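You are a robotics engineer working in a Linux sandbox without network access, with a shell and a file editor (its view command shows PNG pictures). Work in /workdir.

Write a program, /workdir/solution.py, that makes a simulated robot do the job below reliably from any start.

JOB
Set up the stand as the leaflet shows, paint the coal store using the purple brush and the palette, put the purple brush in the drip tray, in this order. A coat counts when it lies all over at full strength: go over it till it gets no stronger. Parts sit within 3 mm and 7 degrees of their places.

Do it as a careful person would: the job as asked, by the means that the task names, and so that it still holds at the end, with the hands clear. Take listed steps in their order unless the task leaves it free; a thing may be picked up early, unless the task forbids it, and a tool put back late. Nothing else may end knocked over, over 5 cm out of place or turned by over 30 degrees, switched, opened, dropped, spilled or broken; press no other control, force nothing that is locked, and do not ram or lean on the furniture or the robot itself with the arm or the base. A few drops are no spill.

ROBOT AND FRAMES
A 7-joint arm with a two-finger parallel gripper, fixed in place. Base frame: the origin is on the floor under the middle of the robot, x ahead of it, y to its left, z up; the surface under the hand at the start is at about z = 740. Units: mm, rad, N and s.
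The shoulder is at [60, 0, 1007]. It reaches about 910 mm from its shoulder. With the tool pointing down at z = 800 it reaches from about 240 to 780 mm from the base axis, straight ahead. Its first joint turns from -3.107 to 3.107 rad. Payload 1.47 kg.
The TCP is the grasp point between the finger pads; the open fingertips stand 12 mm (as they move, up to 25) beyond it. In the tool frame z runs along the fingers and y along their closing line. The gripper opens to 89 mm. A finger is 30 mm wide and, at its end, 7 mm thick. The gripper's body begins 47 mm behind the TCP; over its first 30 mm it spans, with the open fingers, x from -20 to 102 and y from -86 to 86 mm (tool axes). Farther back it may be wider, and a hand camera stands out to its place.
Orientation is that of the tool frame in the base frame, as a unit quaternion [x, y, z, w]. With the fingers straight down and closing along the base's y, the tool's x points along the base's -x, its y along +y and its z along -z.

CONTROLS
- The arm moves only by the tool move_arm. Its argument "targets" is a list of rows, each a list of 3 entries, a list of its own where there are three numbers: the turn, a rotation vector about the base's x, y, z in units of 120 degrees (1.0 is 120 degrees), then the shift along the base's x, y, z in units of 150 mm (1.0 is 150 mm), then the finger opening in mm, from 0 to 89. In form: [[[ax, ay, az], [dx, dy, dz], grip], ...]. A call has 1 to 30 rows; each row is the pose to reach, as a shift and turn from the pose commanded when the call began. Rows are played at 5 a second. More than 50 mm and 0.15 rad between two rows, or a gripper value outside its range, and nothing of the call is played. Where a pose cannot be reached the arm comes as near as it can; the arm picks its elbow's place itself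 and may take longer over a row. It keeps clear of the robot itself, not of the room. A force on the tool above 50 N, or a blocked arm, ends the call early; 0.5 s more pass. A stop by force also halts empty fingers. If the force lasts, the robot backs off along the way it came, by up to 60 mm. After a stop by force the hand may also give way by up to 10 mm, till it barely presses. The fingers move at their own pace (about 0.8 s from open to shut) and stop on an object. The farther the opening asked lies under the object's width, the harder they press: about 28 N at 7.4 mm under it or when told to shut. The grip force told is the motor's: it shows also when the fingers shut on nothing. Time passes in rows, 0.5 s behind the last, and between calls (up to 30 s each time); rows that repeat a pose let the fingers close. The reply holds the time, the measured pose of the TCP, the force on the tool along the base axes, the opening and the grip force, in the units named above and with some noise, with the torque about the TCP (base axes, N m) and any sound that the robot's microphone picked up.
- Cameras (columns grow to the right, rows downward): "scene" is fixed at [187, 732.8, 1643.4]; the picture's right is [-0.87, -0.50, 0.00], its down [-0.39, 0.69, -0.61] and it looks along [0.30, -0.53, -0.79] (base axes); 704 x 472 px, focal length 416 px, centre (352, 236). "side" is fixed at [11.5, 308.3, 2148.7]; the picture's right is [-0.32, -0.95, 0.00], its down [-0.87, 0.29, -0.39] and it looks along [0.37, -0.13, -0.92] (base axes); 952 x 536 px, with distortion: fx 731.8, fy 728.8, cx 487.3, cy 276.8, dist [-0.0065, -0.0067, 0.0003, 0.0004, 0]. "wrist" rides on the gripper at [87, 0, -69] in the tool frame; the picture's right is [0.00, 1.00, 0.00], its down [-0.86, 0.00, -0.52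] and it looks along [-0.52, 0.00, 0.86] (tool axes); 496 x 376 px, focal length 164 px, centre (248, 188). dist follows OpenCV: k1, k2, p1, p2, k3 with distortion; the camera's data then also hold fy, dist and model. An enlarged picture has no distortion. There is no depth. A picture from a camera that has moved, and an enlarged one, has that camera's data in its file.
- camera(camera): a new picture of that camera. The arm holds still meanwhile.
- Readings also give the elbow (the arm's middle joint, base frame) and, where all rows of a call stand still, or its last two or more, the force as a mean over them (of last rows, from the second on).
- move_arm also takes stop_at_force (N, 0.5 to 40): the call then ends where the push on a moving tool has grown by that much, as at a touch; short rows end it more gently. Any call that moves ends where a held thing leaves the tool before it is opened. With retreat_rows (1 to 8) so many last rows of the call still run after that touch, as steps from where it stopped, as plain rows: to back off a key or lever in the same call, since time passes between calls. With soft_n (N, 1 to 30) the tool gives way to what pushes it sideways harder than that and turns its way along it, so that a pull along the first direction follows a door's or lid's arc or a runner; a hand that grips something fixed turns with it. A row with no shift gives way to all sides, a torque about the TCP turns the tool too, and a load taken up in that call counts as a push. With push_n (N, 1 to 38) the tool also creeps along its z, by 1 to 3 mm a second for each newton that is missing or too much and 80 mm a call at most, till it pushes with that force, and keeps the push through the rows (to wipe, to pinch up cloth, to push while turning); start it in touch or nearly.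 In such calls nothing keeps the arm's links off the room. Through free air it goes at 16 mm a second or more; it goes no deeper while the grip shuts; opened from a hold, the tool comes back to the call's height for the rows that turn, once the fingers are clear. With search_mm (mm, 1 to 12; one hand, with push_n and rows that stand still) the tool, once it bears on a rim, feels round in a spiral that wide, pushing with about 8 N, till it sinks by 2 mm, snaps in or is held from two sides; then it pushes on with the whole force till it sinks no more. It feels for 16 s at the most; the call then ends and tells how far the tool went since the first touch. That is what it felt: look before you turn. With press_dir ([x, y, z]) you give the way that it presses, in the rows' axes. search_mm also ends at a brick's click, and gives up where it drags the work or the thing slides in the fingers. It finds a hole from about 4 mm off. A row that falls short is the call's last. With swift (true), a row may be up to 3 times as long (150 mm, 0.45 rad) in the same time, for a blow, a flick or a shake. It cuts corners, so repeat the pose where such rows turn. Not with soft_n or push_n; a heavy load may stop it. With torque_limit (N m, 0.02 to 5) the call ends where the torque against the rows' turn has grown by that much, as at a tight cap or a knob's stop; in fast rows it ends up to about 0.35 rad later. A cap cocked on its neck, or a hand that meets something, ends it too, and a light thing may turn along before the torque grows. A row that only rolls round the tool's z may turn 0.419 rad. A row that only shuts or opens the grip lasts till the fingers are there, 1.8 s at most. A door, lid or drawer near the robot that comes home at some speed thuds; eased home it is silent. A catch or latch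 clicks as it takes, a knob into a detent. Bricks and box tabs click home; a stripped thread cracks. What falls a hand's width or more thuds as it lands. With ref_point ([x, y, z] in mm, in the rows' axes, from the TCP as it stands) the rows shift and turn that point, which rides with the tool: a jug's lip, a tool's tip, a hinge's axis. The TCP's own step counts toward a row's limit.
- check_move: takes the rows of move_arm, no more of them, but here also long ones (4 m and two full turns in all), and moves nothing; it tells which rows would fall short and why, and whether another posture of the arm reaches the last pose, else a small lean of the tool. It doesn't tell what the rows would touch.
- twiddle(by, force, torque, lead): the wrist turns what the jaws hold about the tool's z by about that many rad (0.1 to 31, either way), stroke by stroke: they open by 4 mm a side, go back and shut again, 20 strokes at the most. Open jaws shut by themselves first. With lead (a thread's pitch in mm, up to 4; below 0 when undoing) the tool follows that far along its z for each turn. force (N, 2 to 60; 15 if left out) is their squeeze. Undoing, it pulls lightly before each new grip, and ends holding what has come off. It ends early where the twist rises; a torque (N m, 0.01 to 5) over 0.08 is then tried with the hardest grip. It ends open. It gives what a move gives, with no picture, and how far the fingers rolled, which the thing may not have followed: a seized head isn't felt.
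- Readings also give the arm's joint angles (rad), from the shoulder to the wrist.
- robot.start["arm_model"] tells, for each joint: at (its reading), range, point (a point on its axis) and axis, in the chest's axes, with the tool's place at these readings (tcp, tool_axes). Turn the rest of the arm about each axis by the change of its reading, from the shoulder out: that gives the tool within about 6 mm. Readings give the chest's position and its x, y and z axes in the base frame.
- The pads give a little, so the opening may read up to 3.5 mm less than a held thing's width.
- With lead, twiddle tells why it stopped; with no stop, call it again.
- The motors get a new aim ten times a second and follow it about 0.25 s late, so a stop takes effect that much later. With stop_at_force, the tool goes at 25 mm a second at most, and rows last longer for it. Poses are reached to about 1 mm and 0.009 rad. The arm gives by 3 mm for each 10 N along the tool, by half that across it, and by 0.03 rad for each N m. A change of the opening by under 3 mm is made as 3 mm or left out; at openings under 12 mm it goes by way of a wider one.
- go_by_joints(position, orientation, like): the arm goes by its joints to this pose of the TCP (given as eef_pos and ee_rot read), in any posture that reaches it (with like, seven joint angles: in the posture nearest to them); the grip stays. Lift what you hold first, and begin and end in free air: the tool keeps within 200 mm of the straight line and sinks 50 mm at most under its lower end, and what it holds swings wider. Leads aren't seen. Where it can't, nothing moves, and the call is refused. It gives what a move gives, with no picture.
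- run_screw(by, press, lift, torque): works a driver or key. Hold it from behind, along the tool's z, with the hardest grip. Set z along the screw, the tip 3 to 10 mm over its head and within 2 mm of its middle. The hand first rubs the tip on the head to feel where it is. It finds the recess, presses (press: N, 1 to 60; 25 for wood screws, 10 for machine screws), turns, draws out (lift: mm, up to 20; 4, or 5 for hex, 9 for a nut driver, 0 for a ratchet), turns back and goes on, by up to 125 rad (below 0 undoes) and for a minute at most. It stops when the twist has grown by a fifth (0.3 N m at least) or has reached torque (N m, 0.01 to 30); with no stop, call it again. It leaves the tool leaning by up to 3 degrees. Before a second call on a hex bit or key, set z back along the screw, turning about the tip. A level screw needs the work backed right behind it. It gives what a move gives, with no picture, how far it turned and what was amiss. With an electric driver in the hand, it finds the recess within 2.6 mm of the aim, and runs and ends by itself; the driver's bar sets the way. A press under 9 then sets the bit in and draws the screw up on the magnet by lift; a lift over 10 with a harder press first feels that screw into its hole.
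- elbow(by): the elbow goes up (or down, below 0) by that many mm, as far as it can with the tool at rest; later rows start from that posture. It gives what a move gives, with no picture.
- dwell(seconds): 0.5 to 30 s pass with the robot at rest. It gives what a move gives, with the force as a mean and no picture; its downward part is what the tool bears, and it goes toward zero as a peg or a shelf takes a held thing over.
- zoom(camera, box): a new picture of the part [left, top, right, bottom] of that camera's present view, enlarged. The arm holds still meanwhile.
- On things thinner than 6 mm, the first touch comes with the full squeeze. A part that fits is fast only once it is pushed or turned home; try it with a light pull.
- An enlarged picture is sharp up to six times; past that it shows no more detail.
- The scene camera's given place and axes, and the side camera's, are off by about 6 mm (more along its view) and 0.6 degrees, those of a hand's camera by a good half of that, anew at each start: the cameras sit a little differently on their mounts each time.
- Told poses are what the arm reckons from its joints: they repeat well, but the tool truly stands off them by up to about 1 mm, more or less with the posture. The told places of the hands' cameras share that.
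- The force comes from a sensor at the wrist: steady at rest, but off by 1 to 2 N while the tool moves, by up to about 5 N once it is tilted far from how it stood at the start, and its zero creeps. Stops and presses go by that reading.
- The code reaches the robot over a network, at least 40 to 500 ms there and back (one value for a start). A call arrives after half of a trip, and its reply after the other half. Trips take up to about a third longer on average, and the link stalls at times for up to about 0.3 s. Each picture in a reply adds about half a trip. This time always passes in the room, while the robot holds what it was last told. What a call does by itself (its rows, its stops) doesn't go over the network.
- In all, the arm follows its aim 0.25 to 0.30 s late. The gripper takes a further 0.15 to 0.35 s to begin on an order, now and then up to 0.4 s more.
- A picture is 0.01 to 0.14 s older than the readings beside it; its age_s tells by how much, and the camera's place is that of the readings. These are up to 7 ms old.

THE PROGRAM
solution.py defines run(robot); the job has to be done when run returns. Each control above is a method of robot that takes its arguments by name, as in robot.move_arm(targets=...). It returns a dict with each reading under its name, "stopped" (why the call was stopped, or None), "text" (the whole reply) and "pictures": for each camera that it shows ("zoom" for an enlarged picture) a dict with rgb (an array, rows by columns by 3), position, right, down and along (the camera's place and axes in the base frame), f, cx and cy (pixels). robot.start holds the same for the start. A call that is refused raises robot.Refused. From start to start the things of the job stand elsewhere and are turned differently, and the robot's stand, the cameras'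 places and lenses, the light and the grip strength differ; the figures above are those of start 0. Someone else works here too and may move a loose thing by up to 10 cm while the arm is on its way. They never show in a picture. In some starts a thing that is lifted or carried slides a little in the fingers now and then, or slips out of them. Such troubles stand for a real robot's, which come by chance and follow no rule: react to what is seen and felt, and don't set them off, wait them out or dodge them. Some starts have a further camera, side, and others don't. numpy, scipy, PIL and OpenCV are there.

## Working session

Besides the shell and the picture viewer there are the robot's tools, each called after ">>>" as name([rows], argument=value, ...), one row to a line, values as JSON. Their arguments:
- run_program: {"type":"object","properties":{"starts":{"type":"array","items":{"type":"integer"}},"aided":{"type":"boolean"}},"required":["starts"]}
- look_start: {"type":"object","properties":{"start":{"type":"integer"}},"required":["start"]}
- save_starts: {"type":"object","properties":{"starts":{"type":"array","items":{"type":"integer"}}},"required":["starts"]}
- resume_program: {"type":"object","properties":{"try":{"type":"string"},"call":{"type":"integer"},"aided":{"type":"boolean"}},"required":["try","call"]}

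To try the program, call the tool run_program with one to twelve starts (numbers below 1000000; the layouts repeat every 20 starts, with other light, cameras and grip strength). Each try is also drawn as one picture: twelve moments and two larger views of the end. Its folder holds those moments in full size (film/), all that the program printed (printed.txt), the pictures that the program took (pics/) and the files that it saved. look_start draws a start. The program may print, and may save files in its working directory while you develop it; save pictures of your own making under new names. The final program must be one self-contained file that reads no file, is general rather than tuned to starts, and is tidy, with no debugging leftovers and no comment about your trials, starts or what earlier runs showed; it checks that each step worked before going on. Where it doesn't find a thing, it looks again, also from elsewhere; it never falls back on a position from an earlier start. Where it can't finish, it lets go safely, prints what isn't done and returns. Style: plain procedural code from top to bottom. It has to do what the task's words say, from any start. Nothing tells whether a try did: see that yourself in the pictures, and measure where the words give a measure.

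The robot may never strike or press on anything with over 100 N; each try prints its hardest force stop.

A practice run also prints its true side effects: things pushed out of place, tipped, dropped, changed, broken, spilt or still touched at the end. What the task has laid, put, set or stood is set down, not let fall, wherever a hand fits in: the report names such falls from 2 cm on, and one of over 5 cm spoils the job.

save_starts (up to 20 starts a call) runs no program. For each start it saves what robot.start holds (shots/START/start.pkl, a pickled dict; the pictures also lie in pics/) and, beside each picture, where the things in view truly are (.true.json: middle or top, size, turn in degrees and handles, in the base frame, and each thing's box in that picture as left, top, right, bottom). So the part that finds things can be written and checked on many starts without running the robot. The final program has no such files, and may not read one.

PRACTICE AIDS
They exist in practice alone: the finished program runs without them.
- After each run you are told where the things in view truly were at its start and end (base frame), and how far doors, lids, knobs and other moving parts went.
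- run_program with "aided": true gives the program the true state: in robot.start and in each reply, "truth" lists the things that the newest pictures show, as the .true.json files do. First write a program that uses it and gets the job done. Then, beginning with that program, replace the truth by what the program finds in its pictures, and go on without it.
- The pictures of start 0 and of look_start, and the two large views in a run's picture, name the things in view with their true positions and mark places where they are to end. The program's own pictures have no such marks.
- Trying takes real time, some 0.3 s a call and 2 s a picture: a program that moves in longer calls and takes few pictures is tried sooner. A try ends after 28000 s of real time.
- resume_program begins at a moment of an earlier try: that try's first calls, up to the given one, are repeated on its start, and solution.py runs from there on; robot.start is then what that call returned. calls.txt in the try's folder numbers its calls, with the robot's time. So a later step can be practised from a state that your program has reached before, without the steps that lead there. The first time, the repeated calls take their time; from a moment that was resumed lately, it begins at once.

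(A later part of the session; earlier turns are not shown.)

View /workdir/tmp_m.png

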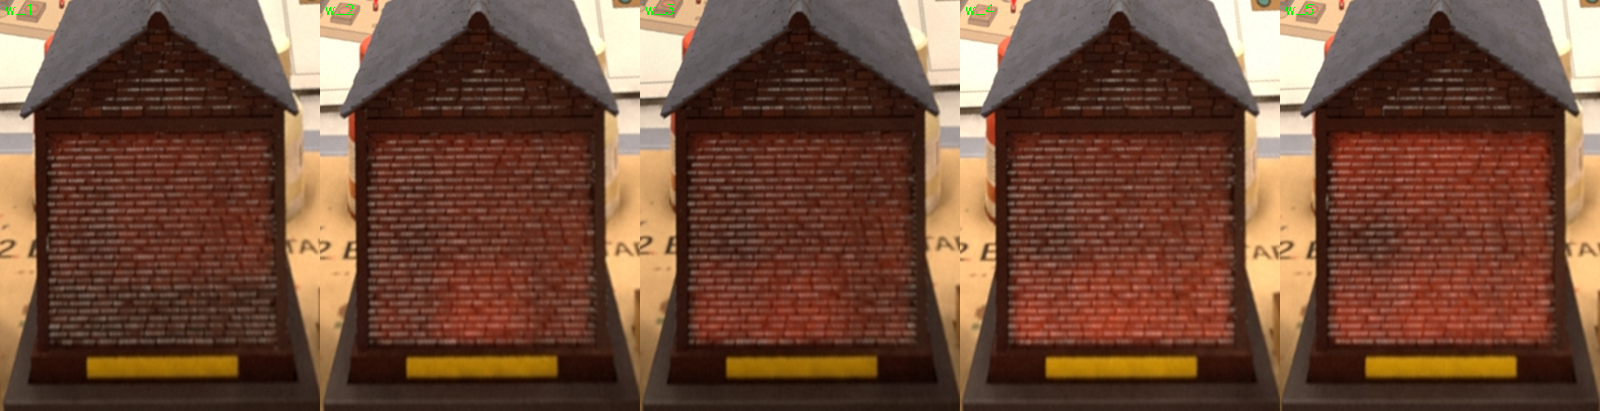

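```bash
cd /workdir; ls; ls dev runs; cat build.sh; wc -l dev/p*.py; cat dev/p1_base.py
```

```text
build.sh
dev
dev_bak1
lg.sh
mont.py
pics
resume.txt
runs
shots
solution.py
start0
sv
tmp_m.png
tmp_map.png
dev:
hook.py
kin.py
lib0.py
off.py
p1_base.py
p2_stand.py
p3_parts.py
p4_room.py
p5_hands.py
p6_paint.py
p7_run.py
r_noise.py
t_b.py
t_br.py
t_cal.py
t_col.py
t_det.py
t_det2.py
t_det3.py
t_det4.py
t_leaf.py
t_map.py
t_map2.py
t_mos.py
t_plan.py
t_rack.py
t_shape.py
t_shape_b.py
t_state.py
t_sweep.py
t_tape.py
t_why.py
truthlib.py
util.py
x0.py
x1.py

runs:
002_start0
003_start0
004_start0
005_start0
006_start0
007_start0
008_start0
009_start0
009_start1
010_start10
010_start2
010_start3
010_start4
010_start5
010_start6
010_start7
010_start8
010_start9
011_start11
011_start12
011_start13
011_start14
011_start15
011_start16
011_start17
011_start18
011_start19
012_start10
012_start12
013_start12
013_start2
014_start12
015_start12
015_start2
016_start12
017_start0
017_start15
018_start0
019_start0
020_start0
021_start0
cd /workdir; cat dev/p1_base.py dev/p2_stand.py dev/p3_parts.py dev/p4_room.py dev/p5_hands.py $(ls dev/p6_*.py 2>/dev/null) ${1:-dev/p7_run.py} dev/hook.py > solution.py; python3 -c "import ast;ast.parse(open('/workdir/solution.py').read())"
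  412 dev/p1_base.py
  104 dev/p2_stand.py
  205 dev/p3_parts.py
  113 dev/p4_room.py
  278 dev/p5_hands.py
   15 dev/p6_paint.py
   77 dev/p7_run.py
 1204 total
"""Set up the painting stand, paint the coal store's taped gable, lay the brush in the drip tray.

Poses are 4x4 matrices; lengths are in mm and angles in degrees (joint angles in rad).
The stand's frame has its origin on the table under the stand's middle, with x to the
right and y to the back as the leaflet draws it.
"""
from functools import lru_cache
from itertools import product
from types import SimpleNamespace

import cv2
import numpy as np
from scipy.optimize import least_squares
from scipy.spatial import ConvexHull
from scipy.spatial.transform import Rotation

S = SimpleNamespace()  # what is known about the robot and the room


class Trouble(Exception):
    """A step did not work."""


# ---------------------------------------------------------------- geometry

inv = np.linalg.inv
norm = np.linalg.norm


def pose(x=0, y=0, z=0, rx=0, ry=0, rz=0):
    """A shift and a turn, the turn given as a rotation vector."""
    T = np.eye(4)
    T[:3, :3] = Rotation.from_rotvec([rx, ry, rz], degrees=True).as_matrix()
    T[:3, 3] = x, y, z
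    return T


def apply(T, points):
    return np.asarray(points, float) @ np.swapaxes(T[..., :3, :3], -1, -2) + T[..., None, :3, 3] \
        if T.ndim > 2 else np.asarray(points, float) @ T[:3, :3].T + T[:3, 3]


def turn_of(T):
    return Rotation.from_matrix(T[..., :3, :3]).as_rotvec(degrees=True)


def bearing(v):
    return np.degrees(np.arctan2(v[1], v[0]))


def raised(T, dz):
    return pose(z=dz) @ T


def hand(heading, tilt=0):
    """Fingers down, the camera's side towards heading, then leaning that way by tilt."""
    return pose(rz=heading) @ pose(ry=-tilt) @ pose(rx=180)


def ring(r, z, x=0, y=0, n=48):
    a = np.arange(n) * 2 * np.pi / n
    return np.c_[x + r * np.cos(a), y + r * np.sin(a), np.full(n, z)]


def oblong(w, d, z, x=0, y=0):
    return np.array([[x + i * w / 2, y + j * d / 2, z] for i, j in ((-1, -1), (1, -1), (1, 1), (-1, 1))])


def block(w, d, z0, z1, x=0, y=0):
    return np.vstack([oblong(w, d, z0, x, y), oblong(w, d, z1, x, y)])


def bevelled(w, d, z0, z1, below, above):
    return np.vstack([oblong(w - 2 * below, d - 2 * below, z0), block(w, d, z0 + below, z1 - above),
                      oblong(w - 2 * above, d - 2 * above, z1)])


def turned(*profile, n=48):
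    return np.vstack([ring(r, z, n=n) for r, z in profile])


def make_shape(solids, marks=(), step=2.5):
    """Convex solids, with closed lines marked on their tops, as points along their edges.

    An edge row holds: point, direction, the two faces' normals, 0 smooth / 1 sharp / 2 mark.
    """
    planes, edges = [], []
    for corners in solids:
        hull = ConvexHull(corners)
        planes.append(np.unique(hull.equations.round(4), axis=0))
        for i, others in enumerate(hull.neighbors):
            for k, j in enumerate(others):
                n1, n2 = hull.equations[[i, j], :3]
                if i < j and n1 @ n2 < 0.9999:
                    edges.append((*corners[np.delete(hull.simplices[i], k)], n1, n2, n1 @ n2 < 0.78))
    for line in marks:
        edges += [(a, b, (0, 0, 1), (0, 0, 1), 2) for a, b in zip(line, np.roll(line, -1, 0))]
    rows = []
    for a, b, n1, n2, kind in edges:
        n = max(1, round(norm(b - a) / step))
        rows += [np.r_[a + (b - a) * (i + 0.5) / n, (b - a) / norm(b - a), n1, n2, kind] for i in range(n)]
    return SimpleNamespace(solids=solids, corners=np.vstack(solids), planes=planes, edges=np.array(rows))


# ---------------------------------------------------------------- the things' shapes

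TABLE_Z = 740
STAND_TOP = 22
STAND = make_shape(
    [block(304, 156, 0, STAND_TOP)],
    [ring(r, STAND_TOP, x, y, n) for r, x, y, n in (
        (17.4, -90, 50, 32), (17.4, -30, 50, 32), (17.4, 30, 50, 32), (17.4, 90, 50, 32),
        (13.4, -126, -10, 28), (13.4, -126, -56, 28), (22.4, -62, -32, 40), (17.3, 0, -44, 32),
        (4.7, 130, 8, 16), (4.7, 130, -48, 16))]
    + [oblong(21.2, 33.2, STAND_TOP, -134, 50), oblong(43.1, 53.1, STAND_TOP, 62, -32)], step=4)
POT = make_shape([turned((15.7, 0), (17, 1.3), (17, 45.5), (13, 54)), turned((13, 54), (13, 69), (12, 70))])
CUP = make_shape([turned((12.5, 0), (14.85, 26))])
BEAKER = make_shape([turned((20.7, 0), (22, 1.3), (22, 48))], [ring(19, 48)])
SPONGE = make_shape([bevelled(20, 32, 0, 30, 1.5, 1.5)])
HANDLE = make_shape([turned((15.5, 0), (17, 1.5), (17, 45), (16, 48)), bevelled(12, 12, 48, 57, 0, 1.5)], step=1.5)
PALETTE = make_shape([bevelled(42, 52, 0, 16, 1.3, 0)], [ring(12.9, 18)])
CRADLE = make_shape([block(53.6, 68, 0, 14)], [oblong(47.2, 61.4, 14), oblong(13, 13, 10)])
STORE = make_shape([block(46, 58, 0, 7.3), block(44, 58, 7.3, 50), np.vstack([oblong(49, 60, 50), oblong(0.2, 60, 67.3)])])
TAPE = np.linspace([-10, -29, 4.3], [10, -29, 4.3], 9)  # points on the store's tape
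TRAY = make_shape([block(180, 50, 10, 12)], step=4)
LEAFLET = make_shape([apply(pose(z=16, rx=59), block(416, 292, -3, 0, y=146))], step=8)
BRUSH = make_shape([turned((3.2, 0), (4.2, 1.3), (4.4, 30), (4.9, 70), (4.25, 112.2), n=32), turned((4.25, 112.2), (3.4, 136), n=32),
                    turned((3.3, 136), (3.45, 139), (2.3, 145), (0.4, 150), n=16)], step=2.5)


# ---------------------------------------------------------------- the arm

def read(reply):
    S.reply = reply
    S.tool = pose(*reply["eef_pos"], *Rotation.from_quat(reply["ee_rot"]).as_rotvec(degrees=True))
    S.joints = np.array(reply["joint angles"])
    S.width = reply["width"]
    return reply


def learn_arm(start):
    model = start["arm_model"]
    axes, origin = np.array(start["chest axes"]).T, np.array(start["chest position"])
    S.axes = np.array(model["axis"]) @ axes.T
    S.axes /= norm(S.axes, axis=1, keepdims=True)
    S.pivots = np.array(model["point"]) @ axes.T + origin
    S.rest_joints, S.limits = np.array(model["at"]), np.array(model["range"])
    turn = Rotation.from_matrix(axes @ np.array(model["tool_axes"]).T).as_rotvec(degrees=True)
    S.rest_tool = pose(*axes @ model["tcp"] + origin, *turn)


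def forward(q):
    """Tool poses, joint axes and joint places for rows of joint angles."""
    T = np.tile(np.eye(4), (len(q), 1, 1))
    axes, pivots = [], []
    for j in range(7):
        axes.append(T[:, :3, :3] @ S.axes[j])
        pivots.append(T[:, :3, :3] @ S.pivots[j] + T[:, :3, 3])
        T[:, :3, :3] = T[:, :3, :3] @ Rotation.from_rotvec(np.outer(q[:, j] - S.rest_joints[j], S.axes[j])).as_matrix()
        T[:, :3, 3] = pivots[-1] - T[:, :3, :3] @ S.pivots[j]
    return T @ S.rest_tool, np.stack(axes, 1), np.stack(pivots, 1)


def inverse(goals, near=None):
    """Elbow-up joint angles for tool poses, and whether each is reached with room to spare."""
    goals = np.reshape(goals, (-1, 4, 4))
    if near is None:
        q = np.tile([0, 0.2, 0, 2.1, 0, 0.85, 0], (len(goals), 1))
        q[:, 0] = bearing_from_shoulder(goals[:, :3, 3].T) * np.pi / 180
        D = inv(forward(q)[0]) @ goals
        q[:, 6] = np.arctan2(D[:, 1, 0] - D[:, 0, 1], D[:, 0, 0] + D[:, 1, 1])
    else:
        q = np.broadcast_to(near, (len(goals), 7))
    low, high = np.maximum(S.limits[:, 0] + 0.2, [-3, -3, -3, 0.5, -2.4, 0.12, -3]), S.limits[:, 1] - [.1, .1, .1, .08, .65, .1, .2]
    for i in range(24):
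        T, axes, pivots = forward(q)
        error = np.c_[(goals - T)[:, :3, 3] / 300, np.radians(turn_of(goals @ inv(T)))]
        J = np.concatenate([np.cross(axes, T[:, None, :3, 3] - pivots) / 300, axes], 2)
        wish = -q * [0, 0, 0.4, 0, 0.03, 0, 0] * (i < 18)
        rest = error - np.einsum("nj,njk->nk", wish, J)
        step = wish + (J @ np.linalg.solve(J.swapaxes(1, 2) @ J + 1e-3 * np.eye(6), rest[..., None]))[..., 0]
        q = np.clip(q + step / np.maximum(1, abs(step).max(1, keepdims=True) / 0.4), low, high)
    return q, norm(error, axis=1) < 0.003


def bearing_from_shoulder(p):
    return bearing([p[0] - S.pivots[0, 0], p[1] - S.pivots[0, 1]])


def play(rows, **options):
    """Play rows of (turn, shift) with the present finger opening."""
    targets = [[(np.asarray(turn) / 120).tolist(), (np.asarray(shift) / 150).tolist(), float(S.grip)]
               for turn, shift in rows]
    stopped = read(S.robot.move_arm(targets=targets, **options))["stopped"]
    if S.held is not None and "left the tool" in (stopped or ""):
        name, S.held = S.held.name, None
        raise Trouble(f"the {name} slipped out of the fingers")
    return stopped


def move(goal, step=30, **options):
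    """Go straight to a pose; return why the move was stopped, if it was."""
    shift, turn = (goal - S.tool)[:3, 3], turn_of(goal @ inv(S.tool))
    if norm(turn) < 0.5:
        turn = 0 * turn
    n = int(np.clip(np.ceil(max(norm(shift) / step, norm(turn) / 6)), 1, 29))
    return play([(turn * min(i, n) / n, shift * min(i, n) / n) for i in range(1, n + 2)], **options)


def fingers(opening):
    S.grip = np.clip(opening, 0, 89)
    play([(np.zeros(3), np.zeros(3))] * 3)


def swing(goal, q):
    """Go to a pose by the joints."""
    try:
        stopped = read(S.robot.go_by_joints(position=goal[:3, 3].tolist(), like=q.tolist(),
                                            orientation=Rotation.from_matrix(goal[:3, :3]).as_quat().tolist()))["stopped"]
    except S.robot.Refused as refusal:
        raise Trouble(f"the arm cannot go there ({refusal})")
    read(S.robot.dwell(seconds=0.5))
    if stopped:
        raise Trouble(stopped)


def tip_reach(opening):
    """How far the fingertips stand beyond the TCP: the fingers swing on 55 mm links."""
    return np.sqrt(55 ** 2 - (opening / 2 - 9) ** 2) - 30


def gripper_solids(opening):
    """The fingers and the gripper's body in the tool's frame."""
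    profile = (0, 0), (7, 0), (12.5, -18), (18, -42), (32, -64), (0, -64)
    return [np.array([[x, side * (opening / 2 + y), tip_reach(opening) + z] for y, z in profile for x in (-15.5, 15.5)])
            for side in (-1, 1)] + [block(42, max(100, opening + 84), -150, -46)]


# ---------------------------------------------------------------- pictures

NOMINAL_CAMERA = pose(86.6, 0, -69.3) @ pose(ry=-31.08) @ pose(rz=90)


def picture(raw, mount=None):
    """A picture with its camera's pose; mount is given for the camera on the hand."""
    frame = np.eye(4)
    frame[:3] = np.c_[raw["right"], raw["down"], raw["along"], raw["position"]]
    pic = SimpleNamespace(rgb=raw["rgb"], f=raw["f"], centre=np.array([raw["cx"], raw["cy"]]) - 0.5,
                          frame=frame, blockers=[])
    if mount is not None:
        pic.tool = frame @ inv(NOMINAL_CAMERA)
        pic.tool[:3, 3] = S.tool[:3, 3]
        pic.frame = pic.tool @ mount
        pic.blockers = [ConvexHull(apply(pic.tool, solid)).equations for solid in gripper_solids(S.width)]
    return pic


def zoom(u, v, times):
    w, h = 248 / times, 188 / times
    u, v = float(np.clip(u, w, 496 - w)), float(np.clip(v, h, 376 - h))
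    return picture(S.robot.zoom(camera="wrist", box=[u - w, v - h, u + w, v + h])["pictures"]["zoom"], S.mount)


def photo(points, margin=10):
    """The largest picture from the hand that shows these points with a margin around them."""
    local = apply(inv(S.tool @ S.mount), np.reshape(points, (-1, 3)))
    local = np.vstack([local + [margin, margin, 0], local - [margin, margin, 0]])
    uv = np.clip(164 * local[:, :2] / np.maximum(local[:, 2:], 10) + [248, 188], 0, [496, 376])
    times = np.clip(min([496, 376] / (np.ptp(uv, axis=0) + 1)), 1, 6)
    return zoom(*(uv.min(0) + uv.max(0)) / 2, times)


def project(pic, points):
    local = (points - pic.frame[:3, 3]) @ pic.frame[:3, :3]
    return pic.f * local[..., :2] / np.maximum(local[..., 2:], 1e-3) + pic.centre


def sample(image, uv):
    uv = np.clip(uv, -9, 9999).astype(np.float32)
    return cv2.remap(image, uv[..., 0], uv[..., 1], cv2.INTER_LINEAR)


def in_view(pic, uv, border=3):
    return ((uv > border) & (uv < np.array(pic.rgb.shape[1::-1]) - 1 - border)).all(-1)


def hidden(points, eye, solids, grow):
    """Which points have one of the convex solids, grown by so much, between them and the eye."""
    result = np.zeros(len(points), bool)
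    for planes in solids:
        a = points @ planes[:, :3].T + planes[:, 3] - grow
        b = eye @ planes[:, :3].T + planes[:, 3] - grow
        t = a / (a - b + 1e-9)
        enter, leave = np.where(a > 0, np.where(b > 0, 9, t), 0), np.where((a <= 0) & (b > 0), t, 1)
        result |= enter.max(1) < leave.min(1)
    return result


def placed_planes(shape, T):
    return [planes @ inv(T) for planes in shape.planes]


def seen_edges(shape, T, pic, blockers=()):
    """The edge points that a picture should show, their pixels and the edges' normals there."""
    eye = apply(inv(T), pic.frame[:3, 3])
    E = shape.edges
    faces = [((eye - E[:, :3]) * E[:, k:k + 3]).sum(1) > 0 for k in (6, 9)]
    E = E[np.where(E[:, 12] > 0, faces[0] | faces[1], faces[0] != faces[1])]
    E = E[(E[:, 12] == 2) | ~hidden(E[:, :3], eye, shape.planes, -0.15)]
    points = apply(T, E[:, :3])
    uv = project(pic, points)
    along = project(pic, apply(T, E[:, :3] + E[:, 3:6])) - uv
    keep = in_view(pic, uv) & ~hidden(points, pic.frame[:3, 3], [*pic.blockers, *blockers], 1.0)
    along = along[keep] / (norm(along[keep], axis=1, keepdims=True) + 1e-9)
    return points[keep], uv[keep], along[:, ::-1] * [-1, 1]


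def edge_field(rgb, blur):
    """Edge direction (as the doubled angle), of length near 1 on a clear edge and 0 elsewhere."""
    image = cv2.GaussianBlur(rgb.astype(np.float32), (0, 0), 0.8)
    gx, gy = cv2.Scharr(image, -1, 1, 0) / 32, cv2.Scharr(image, -1, 0, 1) / 32
    xx, yy, xy = (gx * gx).sum(2), (gy * gy).sum(2), (gx * gy).sum(2)
    field = np.dstack([xx - yy, 2 * xy]) / (xx + yy + 12)[..., None]
    return cv2.GaussianBlur(field, (0, 0), blur) if blur else field


def doubled(normals):
    return np.c_[normals[:, 0] ** 2 - normals[:, 1] ** 2, 2 * normals[:, 0] * normals[:, 1]]


def edge_offsets(pic, uv, normals, reach):
    """How far along each normal the strongest edge lies, in pixels, and a weight for it."""
    steps = np.arange(-reach - 1, reach + 1.1, 0.5)
    line = uv[:, None] + steps[:, None] * normals[:, None]
    light = cv2.GaussianBlur((pic.rgb.astype(np.float32) / 255) ** 2.2, (0, 0), 0.7)
    profile = sum(sample(light, line + k * normals[:, None, ::-1] * [1, -1]) for k in (-1.5, 0, 1.5)) / 3
    slope = norm(profile[:, 2:] - profile[:, :-2], axis=2) * 116 / (profile.mean((1, 2))[:, None] + 0.003) ** 0.55
    k, i = slope[:, 1:-1].argmax(1) + 1, np.arange(len(uv))
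    a, b, c = slope[i, k - 1], slope[i, k], slope[i, k + 1]
    offsets = steps[k + 1] + np.clip(0.25 * (a - c) / np.minimum(a - 2 * b + c, -1e-6), -0.25, 0.25)
    return offsets, np.clip((b - 1.5) / 4, 0, 1) * (b >= a) * (b >= c) * in_view(pic, uv, reach + 2)


def fit(shape, T, pics, spread, about=None, blockers=(), search=True):
    """Lay a shape's edges on the pictures' edges.

    The pose may change by about spread (three shifts, three turns) in the frame about.
    Returns the pose and the share of the edges that are really there.
    """
    about = T if about is None else about
    basis = np.diag(spread)[np.flatnonzero(spread)].astype(float)
    local = inv(about) @ T

    def posed(x):
        return about @ pose(*x @ basis) @ local

    def views(x):
        for pic in pics:
            points, uv, normals = seen_edges(shape, posed(x), pic, blockers)
            if len(points) > 5:
                nudges = [posed(x + 0.01 * e) @ inv(posed(x)) for e in np.eye(len(x))]
                yield pic, uv, normals, np.stack([(project(pic, apply(N, points)) - uv) / 0.01 for N in nudges])

    x = np.zeros(len(basis))
    if search:
        rng = np.random.default_rng(0)
        tries = rng.uniform(-1, 1, (3000, len(x)))
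        data = [(edge_field(pic.rgb, 1.5), uv[::k], doubled(normals[::k]), J[:, ::k])
                for pic, uv, normals, J in views(x) for k in [len(uv) // 130 + 1]]
        for jitter in (0.1, 0.04, 0.015, 0):
            score = sum(np.einsum("tnk,nk->t", sample(field, uv + np.tensordot(tries, J, 1)), directions)
                        for field, uv, directions, J in data) / max(1, sum(len(d[1]) for d in data))
            best = tries[np.argsort(0.015 * (tries ** 2).sum(1) - score)[:25]]
            tries = np.vstack([best, np.repeat(best, 30, 0) + rng.normal(0, jitter, (750, len(x)))])
        x = best[0]
    for reach in (4, 3, 2, 2):
        data = [(*edge_offsets(pic, uv, normals, reach), np.einsum("dnk,nk->nd", J, normals))
                for pic, uv, normals, J in views(x)]
        if not data:
            return T, 0.0
        offsets, weights, J = map(np.concatenate, zip(*data))
        dx = np.zeros(len(x))
        for _ in range(5):
            w = weights / (1 + ((offsets - J @ dx) / (0.3 * reach)) ** 2)
            dx = np.linalg.solve(J.T * w @ J + 6 * np.eye(len(x)), J.T * w @ offsets - 6 * x)
        x = x + dx
    return posed(x), float(np.mean(weights * (abs(offsets - J @ dx) < 1.2)))


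def plan_view(pic, frame, xs, ys, z):
    """A picture as seen from straight above at height z of a frame, and where it is valid."""
    if not hasattr(pic, "clear"):
        pic.clear = np.zeros(pic.rgb.shape[:2], np.uint8)
        pic.clear[3:-3, 3:-3] = 1
        if pic.blockers:
            v, u = np.mgrid[:pic.rgb.shape[0]:4, :pic.rgb.shape[1]:4]
            rays = np.c_[(np.c_[u.ravel(), v.ravel()] - pic.centre) / pic.f, np.ones(u.size)]
            free = ~hidden(apply(pic.frame, 400 * rays), pic.frame[:3, 3], pic.blockers, 3)
            pic.clear &= cv2.resize(free.reshape(u.shape).astype(np.uint8), pic.clear.shape[::-1])
    grid = (inv(pic.frame) @ frame @ pose(xs[0], ys[0], z))[:3, [0, 1, 3]] * [xs[1] - xs[0], ys[1] - ys[0], 1]
    lens = np.array([[pic.f, 0, pic.centre[0]], [0, pic.f, pic.centre[1]], [0, 0, 1]])
    image, clear = (cv2.warpPerspective(a, lens @ grid, (len(xs), len(ys)), flags=cv2.INTER_LINEAR | cv2.WARP_INVERSE_MAP)
                    for a in (pic.rgb, pic.clear))
    ahead = np.add.outer(grid[2, 1] * np.arange(len(ys)), grid[2, 0] * np.arange(len(xs))) > -grid[2, 2]
    return image, (cv2.erode(clear, np.ones((5, 5))) > 0) & ahead


def log_colour(rgb):
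    """Brightness, redness and blueness, as logarithms."""
    r, g, b = np.moveaxis(np.log(np.asarray(rgb, np.float32) + 4), -1, 0)
    return np.stack([(r + g + b) / 3, r - g, b - g], -1)
```

```bash
cd /workdir; cat dev/p2_stand.py dev/p3_parts.py
```

```text
# ---------------------------------------------------------------- finding the stand

def overhead(target, height, sideways=0, tilts=(10, 20, 30, 40, 0)):
    """A reachable pose and posture with the hand's camera over a point, or as near as it gets."""
    heading = bearing_from_shoulder(target)
    out = pose(rz=heading)[:3, 0]
    goals = []
    for back, tilt in product((0, -40, 40, -80, 80, 130, 180, 240, 300), tilts):
        T = pose(rz=heading) @ pose(ry=-tilt) @ hand(sideways)
        T[:3, 3] = target + [0, 0, height] - back * out - (T @ NOMINAL_CAMERA)[:3, 3]
        goals.append(T)
    q, ok = inverse(goals)
    if not ok.any():
        raise Trouble("no pose to look from")
    return goals[ok.argmax()], q[ok.argmax()]


def stand_guesses(pics):
    """Places where something of the stand's colour and size lies, the likeliest first."""
    xs = np.arange(-1000, 1000, 5.0)
    guesses = []
    for pic in pics:
        image, valid = plan_view(pic, pose(z=TABLE_Z), xs, xs, STAND_TOP)
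        colour = log_colour(image)
        colour -= np.median(colour[valid], axis=0)
        wood = (valid & (colour[..., 2] < -0.16) & (colour[..., 1] > -0.03) & (colour[..., 0] > -0.3)).astype(np.float32)
        for yaw in range(0, 180, 5):
            kernel = np.zeros((81, 81), np.float32)
            for w, d, value in ((350, 200, -1.0), (304, 156, 1.0)):
                cv2.fillConvexPoly(kernel, np.int32(apply(pose(rz=yaw), oblong(w, d, 0))[:, :2] / 5 + 40.5), value)
            _, score, _, (i, j) = cv2.minMaxLoc(cv2.filter2D(wood, -1, kernel) / (kernel > 0).sum())
            guesses.append((score, xs[i], xs[j], yaw))
    distinct = []
    for score, x, y, yaw in sorted(guesses, reverse=True):
        if score > 0.25 and all(norm(T[:2, 3] - [x, y]) > 80 for T in distinct):
            distinct.append(pose(x, y, TABLE_Z, rz=yaw))
    return distinct[:3]


def find_stand():
    pics = [picture(raw, S.mount if name == "wrist" else None) for name, raw in S.robot.start["pictures"].items()]
    for heading in (None, 0, 50, -50, 100, -100):
        if heading is not None:
            swing(*overhead(apply(pose(rz=heading), [550, 0, TABLE_Z]), 460))
            pics = [zoom(248, 188, 1)]
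        for guess in stand_guesses(pics):
            swing(*overhead(guess[:3, 3], 420))
            pic = photo(apply(guess, STAND.solids[0]), 70)
            guess = min(stand_guesses([pic]) or [guess], key=lambda T: norm((T - guess)[:3, 3]))
            fits = [fit(STAND, guess @ pose(rz=yaw), [pic], (18, 18, 4, 0, 0, 7)) for yaw in (0, 180)]
            S.stand, share = max(fits, key=lambda found: found[1])
            note("stand", [round(f[1], 2) for f in fits], S.stand[:3, 3], bearing(S.stand[:, 0]))
            if share > 0.6:
                return
    raise Trouble("the stand was not found")


def calibrate():
    """Find how the camera really sits on the hand, from views of the stand all round."""
    pics, poses = [], []
    for sideways, tilt, x in ((-140, 10, 0), (-70, -20, 60), (0, 25, 0), (70, -20, -60), (140, 10, 0)):
        goal, q = overhead(apply(S.stand, [x, -70, 0]), 330, sideways, (tilt, tilt + 10, tilt + 20, tilt + 30))
        swing(goal, q)
        pic = photo(apply(S.stand, STAND.solids[0]), 15)
        T, share = fit(STAND, S.stand, [pic], (12, 12, 6, 0, 0, 2))
        note("calibration view", share, T[:3, 3])
        if share > 0.5:
            pics.append(pic)
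            poses.append(T)
    if len(pics) < 3:
        raise Trouble("the stand cannot be seen well enough")
    for reach in (3, 2):
        marks = []
        for pic, T in zip(pics, poses):
            points, uv, normals = seen_edges(STAND, T, pic)
            offsets, weights = edge_offsets(pic, uv, normals, reach)
            marks.append((apply(inv(T), points), uv + offsets[:, None] * normals, normals * weights[:, None]))

        def misfit(x):
            stand = S.stand @ pose(*x[6:9], rz=x[9])
            rows = [[(stand[2, 3] - TABLE_Z) * 2]]
            for pic, (points, uv, normals) in zip(pics, marks):
                pic.frame = pic.tool @ S.mount @ pose(*x[:6])
                rows.append(((project(pic, apply(stand, points)) - uv) * normals).sum(1))
            return np.concatenate(rows)

        x = least_squares(misfit, np.zeros(10), loss="soft_l1", f_scale=0.4).x
        note("calibration", x, np.median(abs(misfit(x))))
        misfit(x)
        S.mount, S.stand = S.mount @ pose(*x[:6]), S.stand @ pose(*x[6:9], rz=x[9])
        poses = [S.stand] * len(pics)
    note("mount", S.mount[:3, 3], turn_of(inv(NOMINAL_CAMERA) @ S.mount), "stand", S.stand[:3, 3], bearing(S.stand[:, 0]))
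    return pics


def survey(spots):
    """Pictures of the table from high over several spots of the stand's frame."""
    pics = []
    for x, y in spots:
        swing(*overhead(apply(S.stand, [x, y, 0]), 420))
        pics += [zoom(u, v, 2.1) for u in (140, 356) for v in (60, 200)]
    return pics


# ---------------------------------------------------------------- finding the parts

UPRIGHT = np.eye(4)
XS, YS = np.arange(-460, 480, 1.5), np.arange(-290, 300, 1.5)  # the part of the table that is searched


def part(name, shape, rests, probe, colour, place=None, period=0, grips=(), grip_z=0, sinks=0,
         tilts=(0, 15, -15, 30, -30, 45, -45, 56, 66)):
    """A loose thing.

    rests: how it may lie, each with the height of its outline; probe, colour: points on it and their
    colour against the stand's wood; place: where its foot belongs in the stand's frame; period: the
    turn after which it looks the same (0 if round); grips: (heading, width) pairs; sinks: how deep
    its socket is; tilts: how the hand may lean against it.
    """
    return SimpleNamespace(**locals(), T=None, done=False)


def all_round(width):
    return [(heading, width) for heading in range(0, 360, 15)]


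def four_ways(w, d):
    return [(0, d), (180, d), (90, w), (270, w)]


def on_side(height, middle, turn=0):
    return pose(z=height, ry=90) @ pose(z=-middle, rz=turn)


def brush(name, colour, place, grip_z, headings, tilts):
    return part(name, BRUSH, [], None, colour, place, 0, [(heading, 9.5) for heading in headings], grip_z, 18, tilts)


def part_list():
    """The parts in the leaflet's order."""
    pots = [part(f"{name} pot", POT, [(UPRIGHT, 69)], ring(7, 70), colour, (x, 50, 8), 0, all_round(34), 42, 14)
            for name, x, colour in (("brown", -90, (-0.91, 0.34, 0.09)), ("red", -30, (-0.52, 0.66, -0.02)),
                                    ("cream", 30, (0.27, -0.14, 0.15)), ("grey", 90, (-0.16, -0.18, 0.37)))]
    cups = [part("thimble cup", CUP, [(UPRIGHT, 26)], ring(13, 24), (-0.75, -0.69, 0.31), (-126, y, 14), 0, all_round(29), 20, 8)
            for y in (-10, -56)]
    return pots + [
        part("sponge", SPONGE, [(UPRIGHT, 29)], ring(6, 30), (-0.26, -0.48, -0.62), (-134, 50, 14), 180, four_ways(20, 32), 20, 8),
        *cups,
        part("palette", PALETTE, [(UPRIGHT, 16)], ring(9, 18), (-0.55, 0.66, -0.29), (62, -32, 16), 180, four_ways(42, 52), 10, 6),
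        part("beaker", BEAKER, [(UPRIGHT, 48)], ring(20.5, 48), (0.2, -0.19, 0.34), (-62, -32, 12), 0, all_round(44), 38, 10),
        part("handle", HANDLE, [(UPRIGHT, 46)], ring(12, 48), (-0.13, 0.05, 0.01), (0, -44, 5), 90, all_round(34), 40, 17),
        part("cradle", CRADLE, [(UPRIGHT, 14)], ring(17, 10), (-0.78, -0.07, 0.32), (0, -44, 53), 180, four_ways(54, 68), 7, 9),
        part("coal store", STORE, [(UPRIGHT, 52)], ring(12, 58), (-0.75, -0.16, 0.43), (0, -44, 63), 360, four_ways(49, 60), 45, 4),
        *[brush("red brush", (-0.55, 1.15, 0.15), (130, y, 4), 74, (0, 12, -12, 168, 180, 192), (-40, -48, -56, 58, 66)) for y in (8, -48)]]


def colour_at(pics, points):
    """The colour of some points in the pictures that show them, leaving out glare."""
    seen = []
    for pic in pics:
        uv = project(pic, points)
        keep = in_view(pic, uv) & ~hidden(points, pic.frame[:3, 3], pic.blockers, 1)
        seen.append(log_colour(sample(pic.rgb, uv[None])[0, keep]))
    seen = np.vstack(seen)
    return np.median(seen[seen[:, 0] <= np.quantile(seen[:, 0], 0.6)], axis=0) if len(seen) else np.full(3, 9.0)


def colour_gap(colour, item):
    weights = np.array([0.4, 1, 1])
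    return norm((colour - S.wood - item.colour) * weights, axis=-1) / (0.6 + norm(item.colour * weights))


def layer(pics, xs, ys, z):
    """The edges and the colours that the pictures agree on at one height."""
    field, colour, count = (np.zeros((len(ys), len(xs), k), np.float32) for k in (2, 3, 1))
    for pic in pics:
        image, valid = plan_view(pic, S.stand, xs, ys, z)
        x, y, w, h = cv2.boundingRect(valid.astype(np.uint8))
        if w:
            box = np.s_[y:y + h, x:x + w]
            field[box] += edge_field(image[box], 0.7) * valid[box][..., None]
            colour[box] += image[box] * valid[box][..., None]
            count[box] += valid[box][..., None]
    return field / (count + 0.5), log_colour(colour / np.maximum(count, 1))


def candidates(item, rest, level, pics, xs, ys, count=3):
    """The poses where a part's outline and colour fit the pictures best."""
    field, colour = layer(pics, xs, ys, level)
    step = xs[1] - xs[0]
    points, along = apply(rest, item.shape.edges[:, :3]), item.shape.edges[:, 3:6] @ rest[:3, :3].T
    keep = (abs(points[:, 2] - level) < 2.5) & (abs(along[:, 2]) < np.where(item.shape.edges[:, 12] > 0, 0.6, 0.03))
    points, along = points[keep], along[keep]
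    half = int(norm(points[:, :2], axis=1).max() / step) + 2

    def spread_over(image, points, weights):
        kernel = np.zeros((2 * half + 1,) * 2, np.float32)
        np.add.at(kernel, tuple(np.rint(points[:, 1::-1] / step + half).astype(int).T), weights / len(points))
        return cv2.filter2D(np.ascontiguousarray(image), -1, kernel, borderType=cv2.BORDER_CONSTANT)

    lying = rest[2, 2] < 0.5
    yaws = range(-20, 21) if item.shape is LEAFLET else range(0, 360, 3) if lying else range(0, 180, 3) if item.period > 90 else [0]
    scores = [sum(spread_over(field[..., k], apply(pose(rz=yaw), points), doubled(apply(pose(rz=yaw + 90), along))[:, k])
                  for k in (0, 1)) for yaw in yaws]
    mean = np.dstack([spread_over(colour[..., k], ring(2, 0) if lying else item.probe, 1) for k in range(3)])
    score = np.max(scores, axis=0) - np.maximum(colour_gap(mean, item) - 0.08, 0)
    found = []
    for _ in range(count):
        _, best, _, (i, j) = cv2.minMaxLoc(score)
        yaw = yaws[np.argmax([s[j, i] for s in scores])]
        if best > 0.1:
            found += [S.stand @ pose(xs[i], ys[j], rz=yaw + flip) @ rest for flip in (0, 180)[:1 + lying]]
        cv2.circle(score, (i, j), int(20 / step), -1, -1)
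    return found


def best_views(pics, shape, T, count=4):
    """The pictures that show the most of a shape, and show it largest."""
    worth = [len(seen_edges(shape, T, pic)[0]) * (pic.f / norm((pic.frame - T)[:3, 3])) ** 0.5
             if in_view(pic, project(pic, T[:3, 3]), -200) else 0 for pic in pics]
    return [pics[i] for i in np.argsort(worth)[::-1][:count] if worth[i] > 0]


def others(item):
    return [other for other in S.things if other is not item and other.T is not None]


def middle(item, T):
    return apply(T, [0, 0, item.shape.corners[:, 2].max() / 2])


def blockers_of(item, near):
    """The solids that may hide something near a point."""
    return [planes for other in others(item) if norm(middle(other, other.T)[:2] - near[:2]) < 150
            for planes in placed_planes(other.shape, other.T)] + placed_planes(STAND, raised(S.stand, -1))


def refit(item, T, pics, reach=4):
    """Fit a part that rests near T."""
    if T[2, 2] < 0.5:
        about, spread = pose(*middle(item, T), rz=bearing(T[:, 2])), (3 * reach, reach, 0.7, 0, 0.5, 0.7 * reach)
    else:
        about, spread = T, (reach, reach, 0.7, 0, 0, 0 if not item.period else 45 if item.period == 90 else 1.5 * reach)
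    return fit(item.shape, T, best_views(pics, item.shape, T), spread, about, blockers_of(item, T[:3, 3]))


def likeness(item, T, pics):
    """A part fitted near T, and how well edges and colour agree that it is there."""
    T, share = refit(item, T, pics)
    return T, share - 1.5 * max(0, colour_gap(colour_at(pics, apply(T, item.probe)), item) - 0.12)


def is_free(item, T):
    """Whether no other part is known to be at this place."""
    return all(norm(middle(item, T) - middle(other, other.T)) > 8 + 12 * (item.shape is not BRUSH)
               for other in others(item) if other.shape is not TRAY)


def locate_brush(item, pics):
    """A brush is a bar of its handle's colour, with the bright ferrule and the tan bristles beyond one end."""
    item.T = None
    colour = layer(pics, XS, YS, 14)[1]

    def along(T, z0, z1):
        points = apply(T, np.linspace([0, 0, z0], [0, 0, z1]))
        return sample(colour, (points[None, :, :2] - [XS[0], YS[0]]) / (XS[1] - XS[0]))[0].mean(0)

    count, labels = cv2.connectedComponents((colour_gap(colour, item) < 0.25).astype(np.uint8))
    for label in range(1, count):
        j, i = np.nonzero(labels == label)
        (x, y), size, angle = cv2.minAreaRect(np.c_[XS[i], YS[j]].astype(np.float32))
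        if 90 < max(size) < 125 and min(size) < 16:
            ways = [pose(x, y, rz=angle + 90 * (size[1] > size[0]) + flip) @ on_side(16, 55.7) for flip in (0, 180)]
            T = S.stand @ max(ways, key=lambda T: along(T, 116, 132) @ [1, 0, 1] - along(T, 138, 145)[2])
            if is_free(item, T):
                item.T = T


def locate(item, pics):
    """Look for a part in the pictures."""
    if item.shape is BRUSH:
        return locate_brush(item, pics)
    item.T, best = None, 0.42
    for rest, level in item.rests:
        for guess in candidates(item, rest, level, pics, XS, YS):
            if is_free(item, guess):
                T, score = likeness(item, guess, pics)
                note("  candidate", item.name, score, (inv(S.stand) @ T)[:3, 3], turn_of(inv(S.stand) @ T), colour_at(pics, apply(T, item.probe)) - S.wood)
                if score > best:
                    item.T, best = T, score


def find_leaflet(pics):
    board = part("leaflet", LEAFLET, [], ring(10, 16, y=20), (0.35, -0.17, 0.3))
    guesses = candidates(board, UPRIGHT, 15, pics, np.arange(-400, 400, 1.5), np.arange(90, 300, 1.5))
    fits = [fit(LEAFLET, T, best_views(pics, LEAFLET, T, 6), (25, 3, 0, 0, 0, 1)) for T in guesses]
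    if not fits:
        raise Trouble("the leaflet was not found")
    S.leaflet = max(fits, key=lambda found: found[1])[0]


def list_things():
    S.parts = part_list()
    S.handle, S.cradle, S.store = S.parts[-5:-2]
    S.palette = next(item for item in S.parts if item.shape is PALETTE)
    S.brush = brush("purple brush", (-0.28, 0.4, 1.1), None, 58, (0, 12, -12), (105, 110, 115))
    S.tray = part("drip tray", TRAY, [(UPRIGHT, 12)], ring(12, 4), (0.37, -0.19, 0.33), period=180)
    S.things = [*S.parts, S.brush, S.tray]
```

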